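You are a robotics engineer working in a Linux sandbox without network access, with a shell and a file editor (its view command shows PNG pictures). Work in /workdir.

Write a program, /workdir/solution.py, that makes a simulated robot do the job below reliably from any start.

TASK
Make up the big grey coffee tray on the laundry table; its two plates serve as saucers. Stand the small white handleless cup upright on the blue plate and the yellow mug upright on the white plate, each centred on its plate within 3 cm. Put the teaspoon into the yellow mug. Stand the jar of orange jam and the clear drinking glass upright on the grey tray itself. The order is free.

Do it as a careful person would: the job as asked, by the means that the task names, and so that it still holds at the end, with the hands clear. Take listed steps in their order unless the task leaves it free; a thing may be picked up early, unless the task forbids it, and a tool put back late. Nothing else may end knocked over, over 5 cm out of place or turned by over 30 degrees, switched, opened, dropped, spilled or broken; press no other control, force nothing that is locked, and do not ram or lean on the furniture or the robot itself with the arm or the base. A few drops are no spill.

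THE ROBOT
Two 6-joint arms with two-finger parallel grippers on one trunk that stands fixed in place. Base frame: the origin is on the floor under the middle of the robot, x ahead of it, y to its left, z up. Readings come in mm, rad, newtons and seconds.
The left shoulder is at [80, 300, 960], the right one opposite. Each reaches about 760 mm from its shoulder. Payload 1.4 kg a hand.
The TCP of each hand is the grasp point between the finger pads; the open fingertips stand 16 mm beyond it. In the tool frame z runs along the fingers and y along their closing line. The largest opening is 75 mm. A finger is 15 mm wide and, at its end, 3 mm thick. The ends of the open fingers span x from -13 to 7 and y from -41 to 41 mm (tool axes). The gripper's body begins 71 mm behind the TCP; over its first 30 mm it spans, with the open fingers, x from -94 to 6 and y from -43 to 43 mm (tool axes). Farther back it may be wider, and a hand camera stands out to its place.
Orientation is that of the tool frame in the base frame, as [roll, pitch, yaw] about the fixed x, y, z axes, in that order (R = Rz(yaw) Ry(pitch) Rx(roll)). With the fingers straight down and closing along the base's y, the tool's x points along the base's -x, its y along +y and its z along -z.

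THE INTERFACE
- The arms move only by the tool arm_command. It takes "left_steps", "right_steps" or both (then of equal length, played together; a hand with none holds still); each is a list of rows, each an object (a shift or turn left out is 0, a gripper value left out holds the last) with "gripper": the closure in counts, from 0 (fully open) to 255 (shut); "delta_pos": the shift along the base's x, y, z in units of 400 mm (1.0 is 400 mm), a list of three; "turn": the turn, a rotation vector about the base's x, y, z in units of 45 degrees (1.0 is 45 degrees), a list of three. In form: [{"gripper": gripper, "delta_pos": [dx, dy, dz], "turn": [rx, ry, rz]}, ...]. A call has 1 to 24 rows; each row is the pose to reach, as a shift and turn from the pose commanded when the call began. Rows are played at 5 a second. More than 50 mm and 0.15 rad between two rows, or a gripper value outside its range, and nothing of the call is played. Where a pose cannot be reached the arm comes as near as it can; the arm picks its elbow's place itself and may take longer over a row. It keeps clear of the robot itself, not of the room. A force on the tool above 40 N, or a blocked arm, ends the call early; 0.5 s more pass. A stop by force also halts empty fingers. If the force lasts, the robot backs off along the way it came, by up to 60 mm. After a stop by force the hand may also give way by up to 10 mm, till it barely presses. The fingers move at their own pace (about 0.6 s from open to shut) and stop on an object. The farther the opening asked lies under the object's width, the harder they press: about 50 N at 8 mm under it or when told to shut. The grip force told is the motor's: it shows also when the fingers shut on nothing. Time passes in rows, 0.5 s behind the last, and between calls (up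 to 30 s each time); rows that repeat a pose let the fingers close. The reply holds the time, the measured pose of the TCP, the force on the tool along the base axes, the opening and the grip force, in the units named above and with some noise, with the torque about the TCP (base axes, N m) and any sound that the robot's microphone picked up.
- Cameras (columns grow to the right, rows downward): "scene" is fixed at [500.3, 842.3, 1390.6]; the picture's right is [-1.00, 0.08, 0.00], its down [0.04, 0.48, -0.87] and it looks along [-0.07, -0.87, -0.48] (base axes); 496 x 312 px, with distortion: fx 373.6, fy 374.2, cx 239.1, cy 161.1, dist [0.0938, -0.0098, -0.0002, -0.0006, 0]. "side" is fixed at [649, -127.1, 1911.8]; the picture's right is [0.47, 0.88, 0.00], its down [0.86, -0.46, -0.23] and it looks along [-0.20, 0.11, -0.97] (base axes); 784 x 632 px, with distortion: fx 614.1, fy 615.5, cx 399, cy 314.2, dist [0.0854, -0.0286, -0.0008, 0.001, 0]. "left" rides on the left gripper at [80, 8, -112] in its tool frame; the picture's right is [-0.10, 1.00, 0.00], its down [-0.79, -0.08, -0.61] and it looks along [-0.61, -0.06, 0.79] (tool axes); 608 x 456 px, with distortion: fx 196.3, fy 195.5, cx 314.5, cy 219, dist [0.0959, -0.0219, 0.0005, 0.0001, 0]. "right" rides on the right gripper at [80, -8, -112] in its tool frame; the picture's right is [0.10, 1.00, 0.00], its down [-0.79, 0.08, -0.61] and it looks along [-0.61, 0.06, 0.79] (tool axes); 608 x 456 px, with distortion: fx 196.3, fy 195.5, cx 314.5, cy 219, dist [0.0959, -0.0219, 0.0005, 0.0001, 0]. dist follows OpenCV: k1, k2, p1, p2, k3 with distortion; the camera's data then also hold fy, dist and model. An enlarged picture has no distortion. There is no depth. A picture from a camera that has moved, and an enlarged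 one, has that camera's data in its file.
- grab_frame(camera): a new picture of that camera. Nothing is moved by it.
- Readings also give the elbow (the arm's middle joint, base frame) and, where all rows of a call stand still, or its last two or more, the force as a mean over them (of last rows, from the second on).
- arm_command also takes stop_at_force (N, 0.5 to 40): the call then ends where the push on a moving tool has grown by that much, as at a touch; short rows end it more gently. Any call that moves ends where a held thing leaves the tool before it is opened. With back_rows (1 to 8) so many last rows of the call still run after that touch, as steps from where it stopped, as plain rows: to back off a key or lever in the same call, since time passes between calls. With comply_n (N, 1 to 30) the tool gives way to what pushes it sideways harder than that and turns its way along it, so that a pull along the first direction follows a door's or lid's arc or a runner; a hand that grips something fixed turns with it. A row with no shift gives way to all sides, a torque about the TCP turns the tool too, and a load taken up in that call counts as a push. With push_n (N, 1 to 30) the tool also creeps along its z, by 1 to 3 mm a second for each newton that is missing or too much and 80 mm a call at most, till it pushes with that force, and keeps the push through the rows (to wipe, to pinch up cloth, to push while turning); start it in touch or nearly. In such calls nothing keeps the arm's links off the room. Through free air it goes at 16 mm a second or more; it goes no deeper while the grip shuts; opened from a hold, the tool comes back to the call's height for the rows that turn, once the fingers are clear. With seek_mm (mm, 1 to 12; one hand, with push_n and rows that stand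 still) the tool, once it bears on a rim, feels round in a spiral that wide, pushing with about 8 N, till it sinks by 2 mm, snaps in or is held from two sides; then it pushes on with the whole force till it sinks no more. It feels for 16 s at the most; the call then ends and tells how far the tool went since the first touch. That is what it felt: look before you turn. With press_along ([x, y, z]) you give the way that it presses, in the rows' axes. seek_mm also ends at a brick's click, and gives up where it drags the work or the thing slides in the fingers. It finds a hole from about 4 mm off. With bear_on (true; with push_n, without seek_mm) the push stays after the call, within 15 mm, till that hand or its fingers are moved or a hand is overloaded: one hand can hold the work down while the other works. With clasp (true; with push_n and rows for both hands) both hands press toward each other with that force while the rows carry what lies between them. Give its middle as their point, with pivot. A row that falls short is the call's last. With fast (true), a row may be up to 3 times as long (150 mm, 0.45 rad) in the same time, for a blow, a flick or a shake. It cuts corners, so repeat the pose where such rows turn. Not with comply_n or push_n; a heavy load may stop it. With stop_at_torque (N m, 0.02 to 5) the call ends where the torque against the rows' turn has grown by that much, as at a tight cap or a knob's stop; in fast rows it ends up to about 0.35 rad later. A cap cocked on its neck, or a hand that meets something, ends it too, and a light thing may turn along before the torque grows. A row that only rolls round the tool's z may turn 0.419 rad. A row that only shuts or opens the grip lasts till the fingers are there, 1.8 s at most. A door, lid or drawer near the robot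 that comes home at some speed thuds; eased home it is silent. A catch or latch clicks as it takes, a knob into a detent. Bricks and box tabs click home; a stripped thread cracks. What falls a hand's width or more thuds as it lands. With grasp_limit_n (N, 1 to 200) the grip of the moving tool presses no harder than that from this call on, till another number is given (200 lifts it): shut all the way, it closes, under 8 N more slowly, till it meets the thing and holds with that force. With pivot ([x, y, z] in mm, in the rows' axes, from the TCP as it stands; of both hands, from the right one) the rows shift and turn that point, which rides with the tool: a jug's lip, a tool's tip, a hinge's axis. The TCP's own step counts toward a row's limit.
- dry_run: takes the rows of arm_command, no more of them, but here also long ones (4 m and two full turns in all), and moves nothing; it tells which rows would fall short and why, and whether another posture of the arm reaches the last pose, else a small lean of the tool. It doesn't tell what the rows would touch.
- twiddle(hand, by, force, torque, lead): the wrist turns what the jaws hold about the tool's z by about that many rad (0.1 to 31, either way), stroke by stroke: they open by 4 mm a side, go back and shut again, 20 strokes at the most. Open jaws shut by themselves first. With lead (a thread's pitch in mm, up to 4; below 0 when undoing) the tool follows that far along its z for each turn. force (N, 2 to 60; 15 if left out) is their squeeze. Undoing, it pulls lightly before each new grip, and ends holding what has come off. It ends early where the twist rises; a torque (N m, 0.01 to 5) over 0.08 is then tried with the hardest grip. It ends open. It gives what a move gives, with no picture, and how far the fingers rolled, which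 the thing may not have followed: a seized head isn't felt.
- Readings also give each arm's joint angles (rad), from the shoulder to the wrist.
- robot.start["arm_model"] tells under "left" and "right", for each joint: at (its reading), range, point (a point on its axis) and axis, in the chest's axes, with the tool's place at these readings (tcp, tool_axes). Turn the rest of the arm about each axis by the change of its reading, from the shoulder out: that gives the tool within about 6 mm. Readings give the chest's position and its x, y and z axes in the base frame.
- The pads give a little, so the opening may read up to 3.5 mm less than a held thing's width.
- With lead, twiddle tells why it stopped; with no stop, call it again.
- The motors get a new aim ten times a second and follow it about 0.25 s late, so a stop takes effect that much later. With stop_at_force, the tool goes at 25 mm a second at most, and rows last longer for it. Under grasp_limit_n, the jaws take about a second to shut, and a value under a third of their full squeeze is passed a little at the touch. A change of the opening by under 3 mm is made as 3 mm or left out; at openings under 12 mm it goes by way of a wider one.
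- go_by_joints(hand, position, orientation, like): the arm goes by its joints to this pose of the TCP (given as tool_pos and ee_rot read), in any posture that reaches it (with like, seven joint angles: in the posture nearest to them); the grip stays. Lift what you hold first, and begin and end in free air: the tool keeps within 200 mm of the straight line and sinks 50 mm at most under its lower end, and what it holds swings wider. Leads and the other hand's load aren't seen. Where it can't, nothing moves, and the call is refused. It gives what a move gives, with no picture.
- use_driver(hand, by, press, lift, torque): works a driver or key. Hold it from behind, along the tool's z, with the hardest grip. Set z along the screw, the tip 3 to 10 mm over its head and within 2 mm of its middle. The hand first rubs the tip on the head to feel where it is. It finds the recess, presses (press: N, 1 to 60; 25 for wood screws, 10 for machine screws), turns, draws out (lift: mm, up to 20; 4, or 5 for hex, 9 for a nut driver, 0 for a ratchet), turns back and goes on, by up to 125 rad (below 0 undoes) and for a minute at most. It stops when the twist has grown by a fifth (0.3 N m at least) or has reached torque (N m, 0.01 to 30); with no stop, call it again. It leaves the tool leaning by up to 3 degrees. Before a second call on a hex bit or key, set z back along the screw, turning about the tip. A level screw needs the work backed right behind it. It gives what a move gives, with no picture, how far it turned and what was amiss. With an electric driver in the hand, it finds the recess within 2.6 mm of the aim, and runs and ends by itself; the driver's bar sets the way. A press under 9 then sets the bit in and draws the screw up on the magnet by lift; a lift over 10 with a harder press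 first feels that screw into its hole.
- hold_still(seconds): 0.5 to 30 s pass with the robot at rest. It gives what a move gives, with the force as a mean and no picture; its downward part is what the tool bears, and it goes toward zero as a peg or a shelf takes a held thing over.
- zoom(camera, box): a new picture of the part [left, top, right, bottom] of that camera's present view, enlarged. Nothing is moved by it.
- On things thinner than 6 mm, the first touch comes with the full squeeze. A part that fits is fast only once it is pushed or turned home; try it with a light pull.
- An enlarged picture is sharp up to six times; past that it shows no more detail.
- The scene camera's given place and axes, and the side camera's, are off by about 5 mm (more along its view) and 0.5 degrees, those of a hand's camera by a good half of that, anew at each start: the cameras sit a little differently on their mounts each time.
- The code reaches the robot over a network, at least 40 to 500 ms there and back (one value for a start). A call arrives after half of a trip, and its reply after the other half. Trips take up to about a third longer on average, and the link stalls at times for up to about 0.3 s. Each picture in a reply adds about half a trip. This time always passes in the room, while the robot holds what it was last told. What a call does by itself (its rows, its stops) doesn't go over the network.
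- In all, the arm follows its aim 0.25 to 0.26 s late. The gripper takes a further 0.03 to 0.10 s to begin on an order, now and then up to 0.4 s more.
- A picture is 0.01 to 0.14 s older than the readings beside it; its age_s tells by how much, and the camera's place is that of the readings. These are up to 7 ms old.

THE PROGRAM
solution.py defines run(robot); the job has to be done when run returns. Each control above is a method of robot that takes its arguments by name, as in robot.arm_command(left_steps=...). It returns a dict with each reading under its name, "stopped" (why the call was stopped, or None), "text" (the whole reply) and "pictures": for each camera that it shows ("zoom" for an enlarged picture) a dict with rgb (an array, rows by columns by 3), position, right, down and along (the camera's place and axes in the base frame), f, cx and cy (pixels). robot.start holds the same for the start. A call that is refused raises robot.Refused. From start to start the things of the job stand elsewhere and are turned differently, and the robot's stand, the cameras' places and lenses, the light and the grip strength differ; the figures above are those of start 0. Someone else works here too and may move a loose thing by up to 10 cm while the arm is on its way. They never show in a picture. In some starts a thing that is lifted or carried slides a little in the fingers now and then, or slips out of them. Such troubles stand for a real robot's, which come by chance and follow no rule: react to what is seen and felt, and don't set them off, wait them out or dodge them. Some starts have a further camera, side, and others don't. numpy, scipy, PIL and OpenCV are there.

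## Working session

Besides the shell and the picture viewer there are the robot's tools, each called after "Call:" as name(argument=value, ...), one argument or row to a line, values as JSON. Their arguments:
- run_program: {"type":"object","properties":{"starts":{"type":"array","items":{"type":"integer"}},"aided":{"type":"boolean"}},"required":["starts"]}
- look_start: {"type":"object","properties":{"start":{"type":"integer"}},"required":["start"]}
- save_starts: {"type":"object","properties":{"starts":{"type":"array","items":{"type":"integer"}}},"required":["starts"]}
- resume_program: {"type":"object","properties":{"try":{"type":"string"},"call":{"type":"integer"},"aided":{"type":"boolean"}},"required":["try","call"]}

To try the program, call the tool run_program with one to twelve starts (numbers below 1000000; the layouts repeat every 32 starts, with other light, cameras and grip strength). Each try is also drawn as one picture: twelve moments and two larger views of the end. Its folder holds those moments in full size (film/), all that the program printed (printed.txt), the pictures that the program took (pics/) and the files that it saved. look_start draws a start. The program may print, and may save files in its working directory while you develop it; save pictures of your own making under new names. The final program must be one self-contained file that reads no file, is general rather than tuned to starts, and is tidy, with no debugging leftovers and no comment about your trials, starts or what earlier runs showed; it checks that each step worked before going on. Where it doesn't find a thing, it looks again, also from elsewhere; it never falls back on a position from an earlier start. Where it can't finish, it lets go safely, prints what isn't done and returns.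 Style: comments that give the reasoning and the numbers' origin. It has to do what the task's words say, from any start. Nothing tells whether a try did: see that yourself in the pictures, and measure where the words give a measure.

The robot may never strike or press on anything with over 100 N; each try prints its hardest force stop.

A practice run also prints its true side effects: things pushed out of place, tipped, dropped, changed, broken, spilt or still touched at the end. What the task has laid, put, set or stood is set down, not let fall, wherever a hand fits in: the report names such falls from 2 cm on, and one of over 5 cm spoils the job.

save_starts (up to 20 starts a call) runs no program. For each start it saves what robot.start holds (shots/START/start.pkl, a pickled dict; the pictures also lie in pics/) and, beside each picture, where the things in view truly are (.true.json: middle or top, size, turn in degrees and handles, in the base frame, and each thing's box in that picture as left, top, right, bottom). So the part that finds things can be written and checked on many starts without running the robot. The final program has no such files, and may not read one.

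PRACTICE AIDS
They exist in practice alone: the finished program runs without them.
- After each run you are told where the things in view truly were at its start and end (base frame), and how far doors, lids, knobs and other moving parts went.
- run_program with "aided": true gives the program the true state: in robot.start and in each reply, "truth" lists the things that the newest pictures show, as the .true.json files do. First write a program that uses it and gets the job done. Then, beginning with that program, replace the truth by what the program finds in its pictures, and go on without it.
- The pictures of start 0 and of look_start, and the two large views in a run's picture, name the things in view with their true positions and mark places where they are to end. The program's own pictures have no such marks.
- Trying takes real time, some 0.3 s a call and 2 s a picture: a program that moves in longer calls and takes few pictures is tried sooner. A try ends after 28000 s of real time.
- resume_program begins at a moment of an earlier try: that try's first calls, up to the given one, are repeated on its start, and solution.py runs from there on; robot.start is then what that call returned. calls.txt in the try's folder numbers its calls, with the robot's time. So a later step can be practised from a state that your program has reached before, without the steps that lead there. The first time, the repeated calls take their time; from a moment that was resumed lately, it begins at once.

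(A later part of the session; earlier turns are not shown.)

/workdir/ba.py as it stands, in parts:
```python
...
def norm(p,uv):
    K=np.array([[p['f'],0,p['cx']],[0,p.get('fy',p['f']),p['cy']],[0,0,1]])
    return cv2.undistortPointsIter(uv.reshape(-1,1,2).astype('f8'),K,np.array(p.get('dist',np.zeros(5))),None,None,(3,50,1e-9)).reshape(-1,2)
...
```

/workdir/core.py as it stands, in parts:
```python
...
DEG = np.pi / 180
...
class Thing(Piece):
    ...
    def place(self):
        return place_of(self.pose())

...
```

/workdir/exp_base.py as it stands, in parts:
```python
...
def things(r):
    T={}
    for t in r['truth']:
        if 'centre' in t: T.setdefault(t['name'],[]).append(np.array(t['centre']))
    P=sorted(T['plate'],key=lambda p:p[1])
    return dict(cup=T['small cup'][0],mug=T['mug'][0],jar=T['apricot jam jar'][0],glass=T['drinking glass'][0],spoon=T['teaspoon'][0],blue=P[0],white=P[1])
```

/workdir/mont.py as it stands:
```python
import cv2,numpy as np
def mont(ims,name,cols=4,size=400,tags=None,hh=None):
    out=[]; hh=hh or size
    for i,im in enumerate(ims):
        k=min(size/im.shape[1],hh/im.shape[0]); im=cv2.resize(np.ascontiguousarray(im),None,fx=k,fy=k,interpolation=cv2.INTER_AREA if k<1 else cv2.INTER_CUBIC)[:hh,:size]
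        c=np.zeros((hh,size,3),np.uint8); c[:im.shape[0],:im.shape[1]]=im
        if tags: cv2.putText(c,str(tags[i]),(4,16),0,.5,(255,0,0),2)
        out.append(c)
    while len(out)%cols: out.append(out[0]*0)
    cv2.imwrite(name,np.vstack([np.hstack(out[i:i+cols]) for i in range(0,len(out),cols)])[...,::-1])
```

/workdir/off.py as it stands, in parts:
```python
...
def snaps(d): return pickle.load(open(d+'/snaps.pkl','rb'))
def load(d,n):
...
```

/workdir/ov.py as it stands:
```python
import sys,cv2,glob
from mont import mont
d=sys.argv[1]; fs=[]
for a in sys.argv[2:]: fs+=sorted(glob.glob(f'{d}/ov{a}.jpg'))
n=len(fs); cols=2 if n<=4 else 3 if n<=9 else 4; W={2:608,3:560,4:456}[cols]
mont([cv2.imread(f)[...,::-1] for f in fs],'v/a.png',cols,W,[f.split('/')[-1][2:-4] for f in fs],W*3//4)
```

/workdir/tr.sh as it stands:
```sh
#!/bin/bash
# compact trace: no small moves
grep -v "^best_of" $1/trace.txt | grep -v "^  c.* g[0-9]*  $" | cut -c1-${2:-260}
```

View /workdir/v/a.png

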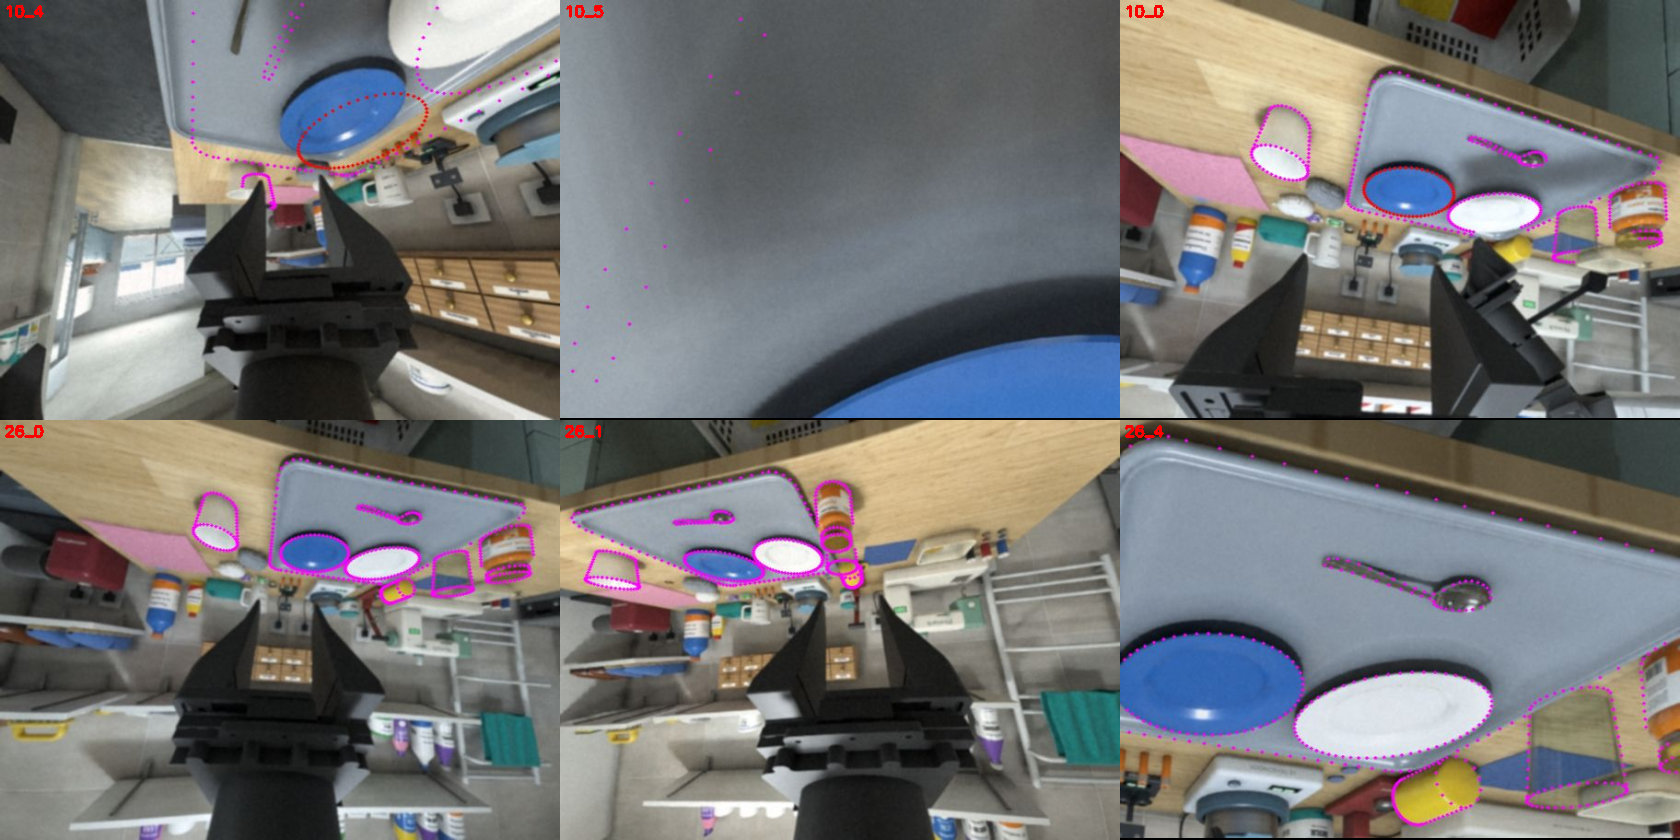

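```bash
cd /workdir && cat > t_err.py <<'EOF'
from off import *
np.set_printoptions(linewidth=200,suppress=True)
d=sys.argv[1]; start,sn,pics=snaps('runs/'+d); w,_,_=load('runs/'+d,0)
for name in ('right','left'):
    a=w.arms[name]; sc=np.r_[[1/DEG]*6,[1]*3,[1/DEG]*3]; print(name)
    for s in sn:
        if s['n'] in map(int,sys.argv[2:]):
            m,_,c=s['state']; print('%3d'%s['n'],(m[a.errors]*sc).round(1),'|',(np.sqrt(np.diag(c))[a.errors]*sc).round(1),'cam',(m[a.camera.slot]*sc[6:]).round(1),'lo',(m[a.left_over]*sc[6:]).round(1))
EOF
python3 t_err.py 019_start69 1 4 5 6 8 10 12 16 24 34; python3 t_err.py 018_start37 1 4 7 9 14 20 26 34 39
```

```text
right
  1 [ 0.4  1.  -0.1 -0.3  1.1 -3.   0.  -0.8 -0.8 -0.4 -1.   0. ] | [1.1 1.2 1.1 1.4 1.1 1.  8.3 6.2 4.1 0.8 0.9 0.1] cam [ 2.1 -2.2  0.   0.1  0.1 -0. ] lo [ 0.1  0.  -0.1 -0.   0.  -0. ]
  4 [ 0.3  1.  -0.  -0.3  1.  -3.1 -0.3 -0.5 -1.  -0.4 -1.   0. ] | [1.1 1.2 1.1 1.4 1.1 1.  8.3 6.1 4.  0.8 0.9 0.1] cam [ 2.1 -2.2  0.   0.1  0.1 -0. ] lo [ 0.1  0.  -0.1  0.   0.  -0. ]
  5 [ 0.3  1.  -0.  -0.3  1.  -3.1 -0.3 -0.5 -1.  -0.4 -1.   0. ] | [1.1 1.2 1.1 1.4 1.1 1.  8.3 6.1 4.  0.8 0.9 0.1] cam [ 2.1 -2.2  0.   0.1  0.1 -0. ] lo [ 0.1  0.  -0.1  0.   0.  -0. ]
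  6 [-1.3  1.1 -0.   0.  -0.9 -3.8  1.4 -2.5 -1.1 -1.1 -1.6 -0. ] | [0.9 1.2 1.1 1.3 1.  0.9 8.  5.9 3.9 0.8 0.9 0.1] cam [ 2.3 -2.3  0.1  0.  -0.1 -0.1] lo [ 0.1 -0.1 -0.   0.2 -0.1 -0. ]
  8 [-3.4  1.9  0.2 -0.5 -3.1 -4.8 -1.7 -4.   0.2 -1.9 -2.  -0. ] | [0.5 0.9 1.1 0.8 0.5 0.8 5.1 5.6 3.7 0.7 0.6 0.1] cam [ 2.4 -2.3 -0.   0.  -0.1 -0.2] lo [ 0.1 -0.  -0.1  0.2 -0.1 -0. ]
 10 [-3.6  2.   0.2 -0.6 -3.1 -4.9 -1.9 -3.7  0.4 -1.8 -2.1 -0. ] | [0.5 0.8 1.1 0.7 0.5 0.8 4.8 5.5 3.6 0.7 0.6 0.1] cam [ 2.4 -2.3 -0.   0.  -0.1 -0.2] lo [ 0.1 -0.  -0.1  0.2 -0.1 -0. ]
 12 [-3.7  2.   0.2 -0.6 -3.1 -5.  -2.  -3.3  0.6 -1.8 -2.1 -0. ] | [0.5 0.8 1.1 0.7 0.5 0.8 4.7 5.5 3.6 0.7 0.6 0.1] cam [ 2.4 -2.3 -0.   0.  -0.1 -0.2] lo [ 0.1  0.  -0.1  0.2 -0.1 -0. ]
 16 [-3.9  2.1  0.3 -0.6 -3.2 -5.1 -2.5 -3.   0.6 -1.8 -2.2 -0. ] | [0.5 0.8 1.1 0.7 0.5 0.8 4.5 5.3 3.6 0.7 0.6 0.1] cam [ 2.4 -2.3 -0.   0.  -0.1 -0.2] lo [ 0.1  0.  -0.1  0.2 -0.1 -0. ]
 24 [-4.   2.3  0.3 -0.7 -3.3 -5.1 -2.4 -2.9  0.8 -1.9 -2.4 -0. ] | [0.4 0.8 1.1 0.7 0.5 0.8 4.3 5.2 3.6 0.7 0.6 0.1] cam [ 2.3 -2.3 -0.  -0.  -0.1 -0.2] lo [ 0.1  0.  -0.1  0.2 -0.1 -0.1]
 34 [-3.3  1.   3.4 -1.2 -1.3 -6.2  3.9 10.9  8.   0.4 -2.8  0. ] | [0.3 0.6 0.7 0.5 0.3 0.5 2.9 3.7 2.5 0.4 0.5 0.1] cam [ 3.5 -1.5 -1.9 -0.  -0.6 -0.5] lo [ 0.   0.2 -0.   0.   0.  -0. ]
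left
  1 [-0.1  1.2 -0.  -0.5  0.4  1.3  0.3 -0.2 -1.8  0.  -0.9  0. ] | [1.1 1.2 1.1 1.4 1.1 1.  8.4 6.4 4.1 0.9 0.9 0.1] cam [-1.   1.1  3.4 -0.   0.   0. ] lo [ 0. -0.  0.  0.  0. -0.]
  4 [ 0.6  1.4 -0.2 -0.2  1.1  2.   0.5 -0.2 -2.1 -0.2 -1.1 -0. ] | [0.6 0.9 0.7 0.6 0.5 0.8 5.4 5.6 2.6 0.6 0.8 0.1] cam [-1.   1.1  3.5 -0.   0.   0. ] lo [ 0.1  0.3  0.2  0.   0.1 -0.1]
  5 [ 0.6  1.4 -0.2 -0.2  1.1  1.9  0.8 -0.4 -2.5 -0.2 -1.  -0. ] | [0.6 0.9 0.7 0.6 0.5 0.8 5.3 5.5 2.6 0.6 0.8 0.1] cam [-1.   1.4  2.9  0.   0.   0. ] lo [ 0.  0.  0. -0.  0. -0.]
  6 [ 0.6  1.4 -0.2 -0.2  1.1  2.  -0.1 -0.3 -2.3 -0.2 -1.1 -0. ] | [0.6 0.8 0.6 0.6 0.5 0.8 4.7 5.2 2.3 0.6 0.8 0.1] cam [-1.   1.4  2.9  0.   0.   0. ] lo [-0.1  0.1 -0.   0.   0.1  0.1]
  8 [ 1.5  2.1 -0.  -0.6  0.7  3.3 -2.2  8.5 -0.3  0.9 -1.3 -0. ] | [0.5 0.8 0.6 0.5 0.5 0.7 4.6 5.  2.3 0.5 0.8 0.1] cam [-1.3  1.1  3.2 -0.   0.2  0.1] lo [-0.3  0.3 -0.1 -0.   0.1  0.1]
 10 [ 2.9  2.6  0.3 -1.4  0.1  5.3 -4.  21.3  1.5  2.4 -1.5 -0. ] | [0.4 0.7 0.6 0.5 0.4 0.5 4.4 3.4 2.2 0.3 0.6 0.1] cam [-1.7  1.1  3.  -0.1  0.4  0.3] lo [-0.  0. -0. -0. -0.  0.]
 12 [ 2.8  2.6  0.4 -1.4  0.   5.2 -4.  21.1  1.7  2.4 -1.5 -0. ] | [0.3 0.5 0.5 0.5 0.4 0.4 3.7 3.1 2.1 0.2 0.4 0.1] cam [-1.8  1.1  3.2 -0.1  0.4  0.3] lo [-0.  0.  0.  0. -0.  0.]
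 16 [ 2.8  2.7  0.4 -1.5  0.   5.1 -4.6 20.9  1.4  2.3 -1.6 -0. ] | [0.3 0.5 0.5 0.4 0.3 0.4 3.4 2.8 1.9 0.2 0.3 0.1] cam [-1.8  1.   3.1 -0.1  0.4  0.3] lo [ 0.  0. -0. -0. -0. -0.]
 24 [ 2.8  2.8  0.4 -1.5  0.   5.1 -4.4 20.9  1.5  2.2 -1.7 -0. ] | [0.3 0.4 0.5 0.4 0.3 0.4 3.  2.5 1.8 0.2 0.3 0.1] cam [-1.8  0.9  3.2 -0.2  0.4  0.3] lo [-0. -0. -0.  0.  0.  0.]
 34 [ 3.1  2.9  0.3 -1.3  0.1  5.1 -3.  21.7  1.9  2.2 -1.7 -0. ] | [0.3 0.4 0.5 0.4 0.3 0.4 2.9 2.3 1.8 0.2 0.3 0.1] cam [-1.9  0.6  3.7 -0.2  0.4  0.3] lo [ 0.1  0.7 -0.4 -0.1  0.2 -0.1]
right
  1 [ 0.1  1.1 -0.  -0.4  0.8 -3.4 -0.8 -0.2 -1.  -0.2 -0.9  0. ] | [1.1 1.2 1.1 1.4 1.1 1.  8.3 6.2 4.1 0.9 0.9 0.1] cam [-0.9 -0.4  1.   0.  -0.1 -0.1] lo [ 0.1 -0.  -0.   0.   0.  -0. ]
  4 [ 0.1  1.1 -0.  -0.4  0.7 -3.4 -0.7 -0.2 -1.  -0.2 -0.9  0. ] | [1.1 1.2 1.1 1.4 1.1 1.  8.3 6.2 4.1 0.9 0.9 0.1] cam [-0.9 -0.4  1.   0.  -0.1 -0.1] lo [ 0.1 -0.  -0.   0.   0.  -0. ]
  7 [ 0.   1.1 -0.  -0.4  0.6 -3.5 -1.   0.3 -1.  -0.2 -0.9 -0. ] | [1.1 1.2 1.1 1.4 1.1 1.  8.3 6.2 4.1 0.9 0.9 0.1] cam [-0.9 -0.4  1.   0.  -0.1 -0.1] lo [ 0.1 -0.1 -0.   0.  -0.  -0. ]
  9 [ 0.2  1.1 -0.2  0.4  0.9 -3.3  3.   0.6 -1.7 -0.2 -1.3  0. ] | [0.7 0.9 0.9 0.9 0.5 0.8 5.  4.9 3.2 0.5 0.8 0.1] cam [-0.9 -0.6  0.7 -0.1 -0.  -0. ] lo [ 0.1  0.2  0.   0.  -0.1 -0. ]
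 14 [ 0.4  1.1 -0.   0.4  1.4 -3.3  2.6  2.6 -0.3  0.2 -1.3  0. ] | [0.5 0.8 0.7 0.6 0.3 0.6 3.9 4.2 2.2 0.4 0.8 0.1] cam [-0.9 -0.7  0.7 -0.2 -0.  -0.1] lo [-0. -0. -0.  0.  0.  0.]
 20 [ 0.4  1.4  0.2  0.   1.3 -3.3  1.8  2.1 -0.5  0.1 -1.4  0. ] | [0.3 0.5 0.6 0.5 0.3 0.3 3.1 3.2 2.1 0.2 0.5 0.1] cam [-1.  -0.2 -1.1 -0.2  0.  -0. ] lo [ 0.3  0.9  0.2 -0.   0.1 -0.1]
 26 [ 0.4  1.5  0.   0.1  1.4 -3.4  1.5  2.1 -0.3  0.1 -1.4  0. ] | [0.3 0.5 0.5 0.4 0.2 0.3 2.9 3.1 2.  0.2 0.4 0.1] cam [-1.  -0.2 -0.8 -0.1  0.   0. ] lo [-0.  0.  0.  0.  0. -0.]
 34 [ 0.4  1.5  0.   0.1  1.4 -3.3  1.5  2.1 -0.5  0.1 -1.4  0. ] | [0.3 0.5 0.5 0.4 0.2 0.3 2.8 3.1 1.9 0.2 0.4 0.1] cam [-1.  -0.2 -0.8 -0.1  0.   0. ] lo [0.1 0.1 0.2 0.  0.  0. ]
 39 [ 0.4  1.5 -0.   0.1  1.4 -3.3  1.4  2.1 -0.5  0.1 -1.4  0. ] | [0.3 0.5 0.5 0.4 0.2 0.3 2.8 3.1 1.9 0.2 0.4 0.1] cam [-1.  -0.2 -0.8 -0.1  0.   0. ] lo [0.1 0.1 0.2 0.  0.  0. ]
left
  1 [-0.2  1.  -0.1  0.1  0.7  1.5 -2.6 -1.1 -0.7  0.1 -1.   0. ] | [1.1 1.2 1.1 1.4 1.1 1.  8.3 6.2 4.  0.9 0.9 0.1] cam [-1.2 -0.4 -0.2  0.   0.   0. ] lo [ 0.  0. -0. -0.  0. -0.]
  4 [ 0.2  1.3  0.2 -0.3  1.2  1.7 -4.2 -2.1 -0.1 -0.3 -1.1 -0. ] | [0.6 0.9 0.7 0.6 0.5 0.8 4.9 5.5 2.7 0.6 0.8 0.1] cam [-1.2 -0.3 -0.5  0.   0.   0. ] lo [ 0.  -0.1 -0.   0.   0.  -0.1]
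  7 [-0.2  1.4  0.3 -0.   0.8  1.6 -0.3 -2.4 -1.2 -0.1 -1.3  0. ] | [0.4 0.6 0.7 0.6 0.4 0.5 4.1 4.  2.4 0.3 0.6 0.1] cam [-1.3  0.8 -3.4  0.   0.   0. ] lo [-0.   0.1  0.1 -0.   0.1  0. ]
  9 [-0.1  1.3  0.3 -0.1  0.8  1.6 -0.5 -2.1 -1.2 -0.1 -1.3  0. ] | [0.4 0.6 0.6 0.5 0.4 0.5 3.9 3.9 2.4 0.3 0.5 0.1] cam [-1.3  0.8 -3.4  0.   0.   0. ] lo [-0. -0. -0.  0. -0. -0.]
 14 [-0.1  1.3  0.2 -0.   0.8  1.5 -1.  -2.2 -1.6 -0.1 -1.3  0. ] | [0.4 0.6 0.6 0.5 0.4 0.5 3.8 3.8 2.2 0.3 0.5 0.1] cam [-1.3  0.8 -3.4  0.   0.   0. ] lo [ 0.3  0.  -0.3  0.  -0.1  0.1]
 20 [ 0.   1.3  0.3  0.1  0.7  1.7 -0.3 -1.3 -1.7 -0.1 -1.4  0. ] | [0.4 0.6 0.6 0.5 0.4 0.4 3.2 3.5 2.1 0.3 0.5 0.1] cam [-1.4  0.7 -3.2 -0.   0.1  0.1] lo [ 0.8  0.4 -0.2  0.1  0.1 -0.1]
 26 [ 0.   1.3  0.3  0.1  0.7  1.7 -0.2 -1.3 -1.7 -0.1 -1.4  0. ] | [0.4 0.6 0.6 0.5 0.4 0.4 3.2 3.4 2.1 0.3 0.5 0.1] cam [-1.4  0.7 -3.2 -0.   0.1  0.1] lo [ 0.1  0.1 -0.   0.   0.  -0. ]
 34 [-0.   1.3  0.2  0.3  0.8  1.6  1.1 -2.1 -2.3 -0.1 -1.3  0. ] | [0.3 0.4 0.5 0.4 0.3 0.4 2.8 3.1 1.8 0.2 0.4 0.1] cam [-1.3  1.  -3.8  0.   0.1  0. ] lo [ 0.1 -0.9  0.6  0.1 -0.   0. ]
 39 [ 0.   1.2  0.2  0.3  0.9  1.7  1.2 -2.  -2.4 -0.1 -1.3  0. ] | [0.3 0.4 0.4 0.4 0.3 0.3 2.7 3.  1.8 0.2 0.4 0.1] cam [-1.2  0.9 -3.8  0.   0.1  0.1] lo [-0.2  0.3 -0.3  0.  -0.1 -0. ]
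```

```bash
cd /workdir && ./tr.sh runs/019_start64 250 | awk '/DROP spoon/{f=1} f' | sed -n 1,14p | cut -c1-250; echo; ./tr.sh runs/019_start71 250 | awk '/DROP spoon/{f=1} f' | sed -n 1,14p; echo;  ./tr.sh runs/019_start67 250 | awk '/DROP spoon/{f=1} f' | sed -n 1,40p
```

```text
DROP spoon row 20/34 at [  3.  75. 112.] low 61
TROUBLE induced drop
TROUBLE the fingers do not hold the spoon
look#17 None n=14: blue 1.02; white 1.19; tray 0.94; mug 1.11[-5,-1,0]; jar 1.06[-3,-2,2]; cup 0.93[-2,-2,0]; glass 1.13[-3,-2,-1]; spoon 0.88[-2,-6,-4]
plan right spoon mug 180 38 0 -0.0 1.62
plan left spoon mug 180 46 -16 -0.03 2.08
plan right spoon tray 180 46 0 0.63 1.51
plan left spoon tray 180 46 0 0.63 1.51
look#18 right n=6: blue 0.98; white 0.99; mug 1.04[-5,-1,0]; jar 1.07[-3,-2,2]; cup 0.78[-2,-2,0]; glass 1.14[-3,-2,-1]; spoon 0.43!LOST[-2,-6,-5]
TROUBLE the spoon is not seen where it should be
look#19 None n=14: blue 1.02; white 1.19; tray 0.94; mug 1.11[-6,-1,0]; jar 1.06[-4,-2,2]; cup 0.91[-3,-2,0]; glass 1.13[-4,-2,-1]; spoon 0.94[-6,1,2]
plan right spoon mug 180 38 0 0.0 2.94
plan left spoon mug 180 46 -24 -0.04 6.11
look#20 right n=6: blue 1.01; white 0.83; tray 0.93; mug 0.80[-5,-1,0]; jar 0.96[-3,-2,2]; cup 0.97[-3,-2,0]; glass 0.71[-3,-2,-1]; spoon 0.68[68,-54,4]

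DROP spoon row 21/35 at [  5.  80. 115.] low 64
TROUBLE induced drop
TROUBLE the fingers do not hold the spoon
look#17 None n=14: blue 1.00; white 1.20; tray 1.00; mug 1.06[5,3,0]; jar 1.17[3,0,2]; cup 0.97[6,1,0]; glass 1.17[3,1,0]; spoon 1.07[4,-3,-2]
plan right spoon mug 180 46 -8 -0.0 0.0
plan left spoon mug 180 46 -24 -0.01 0.48
plan right spoon tray 180 46 0 0.8 0.0
plan left spoon tray 180 46 0 0.7 0.0
look#18 right n=6: blue 0.93; white 1.03; mug 0.97[5,4,0]; cup 0.88[6,1,0]; glass 1.12[3,1,0]; spoon 0.51!LOST[4,-3,-2]
TROUBLE the spoon is not seen where it should be
look#19 None n=14: blue 0.99; white 1.20; tray 0.99; mug 1.06[5,3,0]; jar 1.14[3,-1,2]; cup 0.97[6,1,0]; glass 1.17[3,0,0]; spoon 1.02[5,-6,-4]
plan right spoon mug 180 46 -8 -0.03 3.23
plan left spoon mug 180 46 -24 -0.0 3.78
plan right spoon tray 180 46 0 0.81 2.83

DROP spoon row 38/39 at [ 59. 110. 191.] low 122
TROUBLE induced drop
TROUBLE the fingers do not hold the spoon
look#17 None n=14: blue 1.05; white 1.24; tray 1.01; mug 0.96[-1,0,0]; jar 1.11[-1,-2,2]; cup 0.82[-1,-1,0]; glass 1.13[-1,-2,0]; spoon 0.86[0,-2,0]
plan right spoon mug 180 38 -40 -0.01 0.0
plan left spoon mug 180 14 -8 0.02 0.0
look#18 left n=6: white 1.11; mug 0.79[-1,0,0]; jar 1.01[-1,-2,2]; glass 0.84[-1,-2,0]; spoon 0.69[-1,-2,-1]
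look#19 left n=6: white 1.07; mug 0.88[-1,-1,0]; jar 0.93[-1,-2,2]; glass 0.71[-1,-2,0]; spoon 0.64[0,-2,-2]
touch 5.53
look#20 left n=2: mug 0.74[-2,1,0]; jar 0.87[-1,-2,2]; spoon 0.78[-1,-1,-2]
miss [1.36 0.1  6.97]
width spoon 0.0
TROUBLE the fingers do not hold the spoon
look#21 None n=14: blue 1.04; white 1.18; tray 0.86; mug 0.92[-1,1,0]; jar 1.08[-1,-2,2]; cup 0.69[0,-2,1]; glass 1.13[-1,-1,0]; spoon 1.01[-2,-1,0]
plan right spoon mug 180 38 16 -0.19 7.15
plan left spoon mug 180 46 8 -0.21 7.28
plan right spoon tray 180 38 0 0.7 7.61
plan left spoon tray 180 38 0 0.7 7.61
look#22 right n=6: blue 0.96; white 1.15; tray 0.87; mug 0.94[-1,0,0]; jar 1.05[0,-2,2]; glass 1.07[0,-2,0]; spoon 0.68[-1,-2,0]
look#23 right n=6: blue 0.99; white 1.10; tray 0.80; mug 0.86[-1,-1,0]; jar 1.17[0,-2,2]; glass 1.10[0,-2,0]; spoon 0.67[53,81,10]
plan right spoon mug 0 46 40 0.06 0.17
plan left spoon mug 0 46 40 0.21 0.17
look#24 left n=6: white 1.07; mug 1.03[-2,-2,0]; jar 1.12[0,-2,2]; glass 1.04[0,-2,0]; spoon 0.34!LOST[53,81,10]
TROUBLE the spoon is not seen where it should be
look#25 None n=14: blue 1.06; white 1.22; tray 0.91; mug 0.98[-1,-1,0]; jar 1.09[0,-2,2]; cup 0.81[-1,-1,0]; glass 1.16[0,-2,0]; spoon 1.03[-2,-2,1]
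plan right spoon mug 180 38 24 -0.14 6.84
plan left spoon mug 180 46 8 -0.17 7.01
plan right spoon tray 180 38 0 0.71 7.34
plan left spoon tray 180 38 0 0.71 7.34
look#26 right n=6: blue 0.92; white 1.06; tray 0.66; mug 0.94[-1,-1,0]; jar 1.02[0,-2,2]; glass 0.98[0,-2,0]; spoon 0.67[69,81,12]
plan right spoon mug 0 -50 -40 -1.26 0.46
plan left spoon mug 0 14 -24 -0.01 2.37
plan right spoon tray 0 -50 -40 -1.26 0.46
plan left spoon tray 0 14 -24 -0.01 2.37
TROUBLE no grip on the spoon is within reach
look#27 None n=14: blue 1.05; white 1.21; tray 0.88; mug 0.98[-1,-1,1]; jar 1.07[0,-2,2]; cup 0.81[-1,-2,0]; glass 1.15[0,-2,0]; spoon 0.61[-3,-5,-1]
plan right spoon mug 180 6 32 -1.53 15.2
plan left spoon mug 180 6 32 -1.53 15.2
plan right spoon tray 180 38 0 0.32 17.11
plan left spoon tray 180 38 0 0.32 17.11
```

```bash
cd /workdir && python3 ov.py runs/019_start64 18_0 18_1 18_2 18_3 18_4 18_5 && cp v/a.png v/b.png; python3 ov.py runs/019_start67 22_4 22_5 22_3 20_0 20_1 18_5
```

```text
(no output)
```

View /workdir/v/b.png

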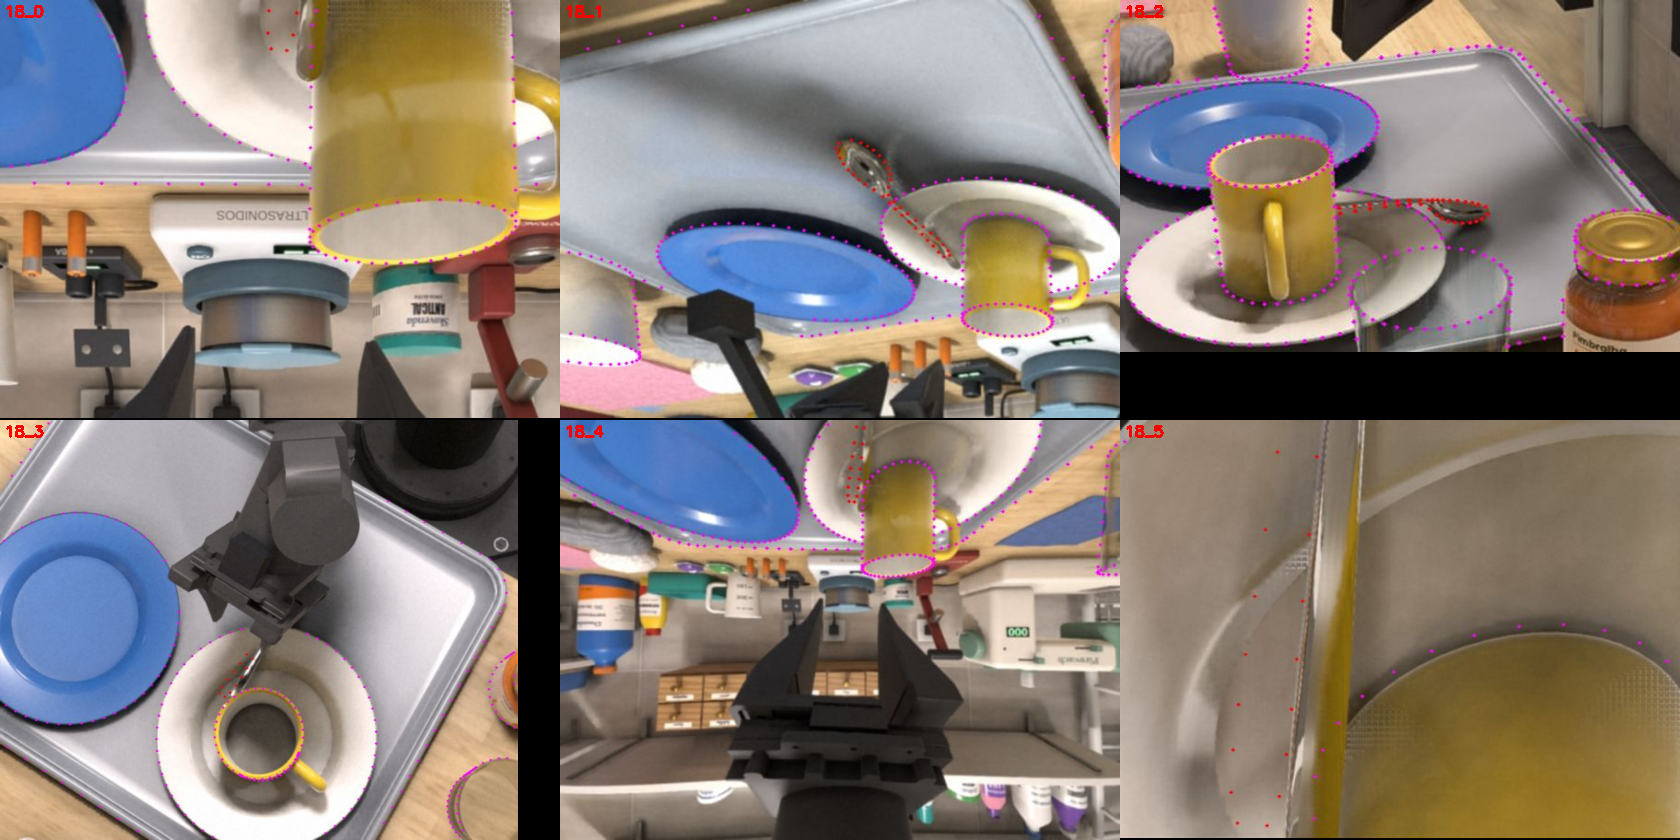

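View /workdir/v/a.png

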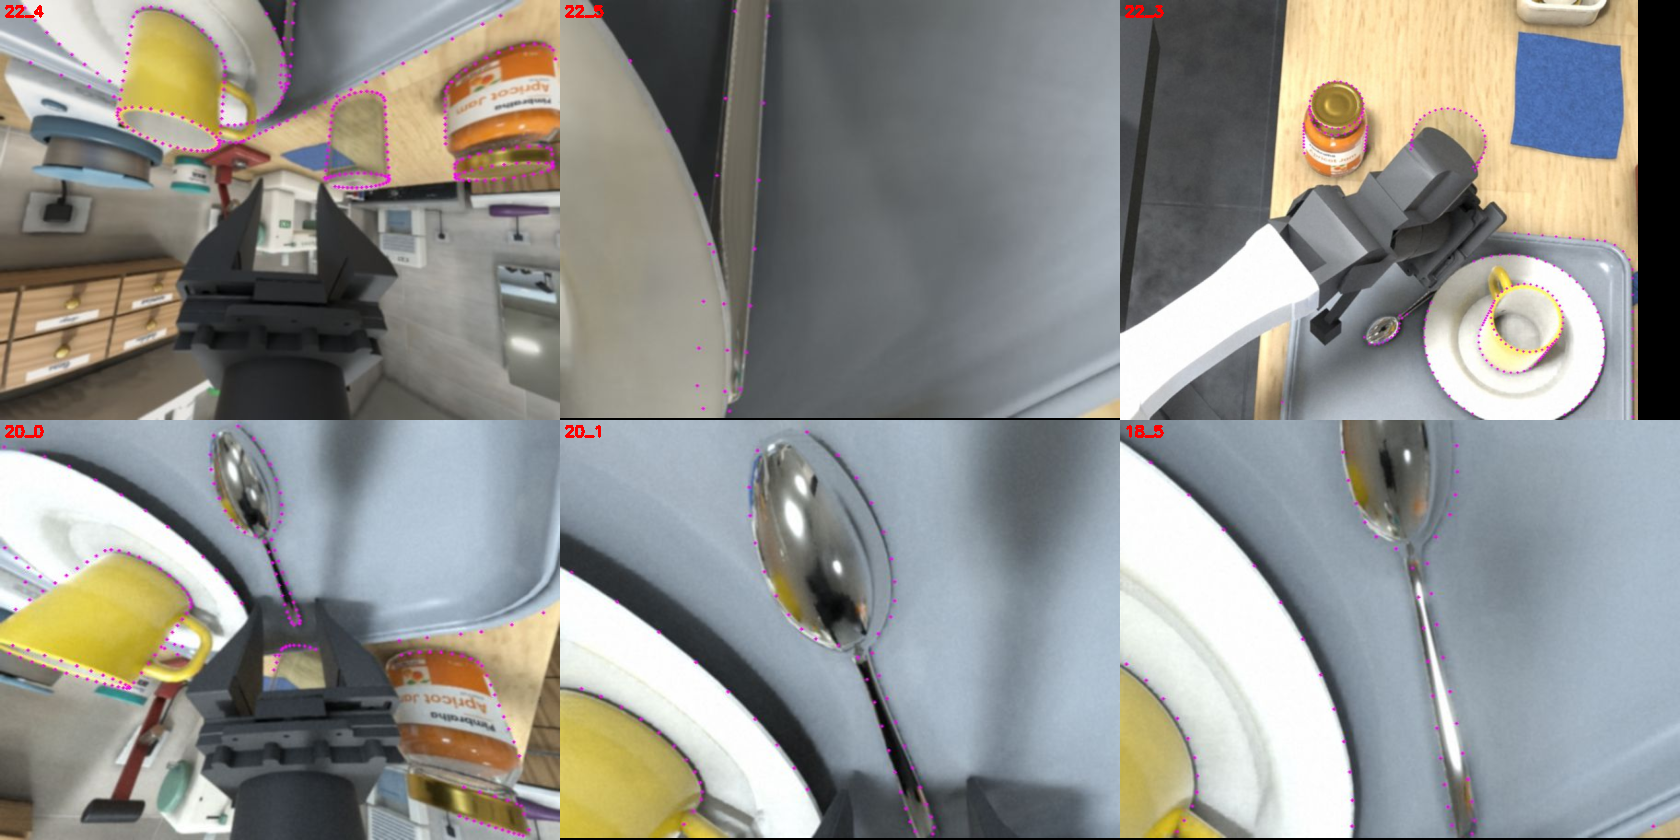

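```bash
cd /workdir && ./tr.sh runs/019_start64 330 | awk '/DROP jar/{f=1} f' | sed -E 's/(blue|white|tray|mug|cup|glass|spoon) [-0-9.]+(!LOST)?(\[[-0-9,]*\])?;? ?//g' | sed -n 1,42p; echo; ./tr.sh runs/019_start65 330 | awk '/DROP jar/{f=1} f' | sed -E 's/(mug|cup|glass|spoon) [-0-9.]+(!LOST)?(\[[-0-9,]*\])?;? ?//g' | sed -n 1,12p
```

```text
DROP jar row 10/17 at [-52.  72.  85.] low 80
TROUBLE induced drop
TROUBLE the fingers do not hold the jar
look#43 None n=14: jar 1.03[-5,-2,2]; 
plan right jar 1 45 40 1.0 1.0
plan left jar 1 25 336 0.95 0.95
look#44 left n=1: jar 0.98[-5,-3,2]; 
look#45 left n=5: jar 1.04[-5,-2,2]; 
look#46 left n=1: jar 0.99[-5,-3,2]; 
miss [0.3  0.27 0.15]
width jar 59.8
look#47 left n=1: jar 1.14[-6,-2,2] HELD tilt 0.7(1) at [41.0, 0.0, 96.0]; 
put [456.57 -56.26 864.  ] -1.22
TROUBLE held like this, the jar does not get to its place
  c354 t527 l rows6 [0.1, 0.3, 35.6] pos[507.6, 86.6, 1040.4] F[1.6, 0.0, 1.2] w0.0 g38 stopped in row 5 (left hand): the held thing left the tool; the commanded pose is now the measured one 
TROUBLE the left arm stopped: stopped in row 5 (left hand): the held thing left the tool; the commanded pose is now the measured one
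look#48 None n=14: jar 1.03[-5,-2,2]; 
plan right jar 1 45 40 1.0 1.0
plan left jar 1 25 336 1.0 1.0
look#49 left n=1: jar 0.97[-6,-2,2]; 
look#50 left n=1: jar 0.94[-6,-2,2]; 
look#51 left n=1: jar 1.00[-6,-2,2]; 
miss [ 0.69  1.31 -0.94]
width jar 59.8
look#52 left n=1: jar 1.12[-6,-2,1] HELD tilt 0.7(1) at [41.0, 0.0, 96.0]; 
put [456.52 -56.35 864.  ] -1.22
TROUBLE held like this, the jar does not get to its place
put [456.52 -56.35 864.  ] -1.22
TROUBLE held like this, the jar does not get to its place
touch -1.17
look#53 None n=14: jar 1.05[-6,-2,2]; 
plan right jar 1 45 40 1.0 1.0
plan left jar 1 25 336 1.0 1.0
look#54 left n=1: jar 0.97[-6,-2,2]; 
look#55 left n=5: jar 1.08[-5,-2,2]; 
look#56 left n=1: jar 0.98[-6,-2,2]; 
miss [0.8  0.97 0.39]
width jar 59.8
look#57 left n=1: jar 1.12[-6,-1,1] HELD tilt 0.7(1) at [41.0, 1.0, 96.0]; 
put [456.6  -56.14 864.  ] -1.22
TROUBLE held like this, the jar does not get to its place
put [456.6  -56.14 864.  ] -1.22

DROP jar row 13/17 at [-87.  53.  62.] low 59
TROUBLE induced drop
TROUBLE the fingers do not hold the jar
look#42 None n=14: blue 1.09; white 1.22; tray 1.02; jar 1.14[-5,0,2]; 
plan right jar 1 40 40 1.0 1.0
plan left jar 1 25 336 1.0 1.0
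look#43 left n=5: blue 0.63; white 0.85; tray 0.64; jar 0.71[-5,1,2]; 
look#44 left n=5: blue 0.65; white 0.84; tray 0.68; jar 0.72[-5,1,2]; 
look#45 left n=5: blue 0.76; white 1.02; tray 0.79; jar 0.34!LOST[-5,1,2]; 
TROUBLE the jar is not seen where it should be
look#46 None n=14: blue 1.09; white 1.21; tray 1.04; jar 1.12[-5,0,2]; 
plan right jar 1 40 40 1.0 1.0
```

```bash
cd /workdir && cat > t_tray.py <<'EOF'
from off import *
for d in sys.argv[1:]:
    start,sn,pics=snaps('runs/'+d); w,_,_=load('runs/'+d,0); last=None; out=[]
    for s in sn[1:]:
        w.state.mean=s['state'][0].copy(); t=w.things['tray']; t.anchor=s['things']['tray'][0]
        p=t.place()[:2]
        if last is None or norm(p-last)>4: out.append('#%d %s%s'%(s['n'],p.round(),' lost'*s['things']['tray'][2]))
        last=p
    print(d,' '.join(out))
EOF
python3 t_tray.py 019_start67 019_start71 019_start65; grep -v "^best_of" runs/019_start71/trace.txt | awk '/look#19/{f=1} f' | cut -c1-190 | sed -n 1,60p
```

```text
019_start67 #1 [520. -62.] #18 [524. -59.] #22 [550. -78.]
019_start71 #1 [575. -59.] #60 [608. -60.]
019_start65 #1 [566. -60.]
look#19 None n=14: blue 0.99; white 1.20; tray 0.99; mug 1.06[5,3,0]; jar 1.14[3,-1,2]; cup 0.97[6,1,0]; glass 1.17[3,0,0]; spoon 1.02[5,-6,-4]
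plan right spoon mug 180 46 -8 -0.03 3.23
plan left spoon mug 180 46 -24 -0.0 3.78
plan right spoon tray 180 46 0 0.81 2.83
plan left spoon tray 180 46 0 0.69 2.83
  c142 t240 r rows1 G105 pos[263.4, -277.3, 1139.1] F[0.0, 1.4, -0.2] w44.2 g0  
  c143 t243 r rows14 [309.4, 268.2, -138.8] pos[566.4, -11.0, 1001.4] F[-2.8, -2.1, 0.2] w44.2 g0  
look#20 right n=6: blue 0.93; white 1.02; tray 0.87; mug 0.97[5,3,0]; glass 1.13[3,0,0]; spoon 0.50!LOST[5,-6,-4]
TROUBLE the spoon is not seen where it should be
  c152 t252 r rows14 [-309.3, -268.8, 137.7] pos[263.9, -277.7, 1139.1] F[1.7, 0.7, 3.3] w44.2 g0  
look#21 None n=14: blue 1.00; white 1.20; tray 1.00; mug 1.05[5,2,0]; jar 1.14[3,-1,2]; cup 0.98[6,0,0]; glass 1.16[4,0,0]; spoon 1.02[5,-6,-4]
plan right spoon mug 180 38 24 -0.0 0.99
plan left spoon mug 180 46 -24 -0.02 3.44
plan right spoon tray 180 46 0 0.8 2.48
plan left spoon tray 180 46 0 0.7 2.48
  c167 t282 r rows1 G105 pos[262.7, -278.1, 1137.6] F[1.6, 0.2, 1.3] w44.2 g0  
  c168 t286 r rows14 [310.3, 269.3, -136.8] pos[569.7, -11.9, 1000.3] F[-7.7, -6.1, -2.5] w44.2 g0  
look#22 right n=6: blue 0.94; white 1.07; tray 0.91; mug 1.01[5,2,0]; glass 1.10[3,0,0]; spoon 0.48!LOST[5,-6,-4]
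TROUBLE the spoon is not seen where it should be
  c177 t295 r rows14 [-312.3, -267.3, 139.3] pos[263.6, -275.6, 1140.0] F[1.9, 1.8, 3.4] w44.2 g0  
look#23 None n=14: blue 0.99; white 1.19; tray 1.00; mug 1.07[5,1,0]; jar 1.16[3,-2,2]; cup 0.97[6,-1,0]; glass 1.15[3,-1,0]; spoon 1.03[4,-7,-4]
plan right spoon mug 180 46 -8 -0.01 3.48
plan left spoon mug 180 46 -24 -0.0 4.04
plan right spoon tray 180 46 0 0.81 3.07
plan left spoon tray 180 46 0 0.69 3.07
  c192 t326 r rows1 G105 pos[263.3, -276.1, 1139.3] F[0.9, 0.1, 0.0] w44.2 g0  
  c193 t330 r rows14 [308.7, 267.2, -138.1] pos[565.4, -12.7, 1003.2] F[-6.0, -4.8, -2.0] w44.2 g0  
look#24 right n=6: blue 0.94; white 1.05; tray 0.91; mug 0.99[5,2,0]; glass 1.09[3,-1,0]; spoon 0.49!LOST[4,-7,-4]
TROUBLE the spoon is not seen where it should be
  c202 t339 r rows14 [-308.3, -266.4, 136.1] pos[262.1, -274.3, 1138.6] F[0.7, 0.7, 2.6] w44.2 g0  
look#25 None n=14: blue 0.99; white 1.20; tray 1.00; mug 1.08[4,1,0]; jar 1.14[3,-2,2]; cup 0.97[6,-1,0]; glass 1.15[3,-2,0]; spoon 1.04[4,-7,-4]
plan right cup -1 40 0 1.0 1.0
plan left cup 1 0 0 -1.22 -1.22
  c217 t369 r rows1 G105 pos[261.3, -274.5, 1137.6] F[0.0, 1.5, 0.7] w44.2 g0  
  c218 t372 r rows11 [305.7, -81.5, -140.4] pos[562.5, -352.5, 998.4] F[-3.7, 1.5, -0.9] w44.2 g0  
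look#26 right n=1: blue 0.99; cup 0.99[6,-2,0]
  c220 t374 r rows3 [6.0, -5.9, -32.4] pos[571.1, -358.2, 969.2] F[-9.0, 1.1, -2.8] w44.2 g0  
look#27 right n=1: blue 0.99; cup 0.91[6,-2,0]
  c222 t376 r rows6 [-2.9, -1.3, -34.1] pos[569.5, -361.8, 937.9] F[0.3, 0.8, 1.9] w44.2 g0  
  c223 t378 r rows3 [-1.4, 2.8, -12.9] pos[567.4, -360.4, 923.1] F[-0.6, 0.6, 1.4] w44.2 g0  
  c224 t379 r rows2 [0.7, 1.6, -2.1] pos[567.6, -360.2, 917.0] F[3.1, -0.8, 1.7] w44.2 g0  
look#28 right n=1: blue 1.01; cup 0.84[6,-2,0]
miss [-3.02  1.37 -3.17]
  c226 t380 r rows1 G255 pos[568.0, -359.8, 916.9] F[-2.0, 0.2, 1.2] w6.5 g53  
width cup 6.5
  c227 t382 r rows5 [-0.1, 0.4, 25.1] pos[561.5, -358.6, 928.9] F[-2.9, 0.3, -3.1] w6.5 g53  
  c228 t383 r rows4 [6.4, -0.5, 13.1] pos[566.9, -358.5, 935.9] F[-5.9, -0.2, -4.5] w6.5 g53  
look#29 right n=1: blue 1.03; cup 1.12[5,-1,0] HELD tilt 0.7(1) at [46.0, -30.0, 55.0]
put [ 635.81 -166.91  868.5 ] 0.97
  c230 t386 r rows6 [33.9, 86.9, 33.3] pos[607.3, -273.8, 989.3] F[-11.3, -1.0, -3.9] w15.5 g0  
DROP cup row 4/14 at [  51. -250.   74.] low 71
  c231 t387 r rows1 G255 pos[607.3, -273.6, 989.6] F[-1.5, -0.4, -0.1] w0.0 g36  
TROUBLE induced drop
TROUBLE the fingers do not hold the cup
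  c232 t388 r rows1 G105 pos[607.1, -273.0, 989.2] F[-6.0, 0.5, -1.9] w44.4 g0  
  c233 t392 r rows12 [-350.2, -7.2, 150.3] pos[259.9, -279.1, 1138.2] F[1.6, -3.3, 0.2] w44.4 g0  
look#30 None n=14: blue 1.00; white 1.20; tray 1.00; mug 1.07[4,0,0]; jar 1.14[3,-3,2]; cup 0.97[6,-2,0]; glass 1.15[3,-2,0]; spoon 1.04[4,-7,-4]
plan right cup -1 40 0 1.0 1.0
plan left cup 1 0 0 -1.22 -1.22
  c248 t413 r rows1 G105 pos[259.4, -279.1, 1137.5] F[-0.1, -0.4, 0.6] w44.4 g0  
```

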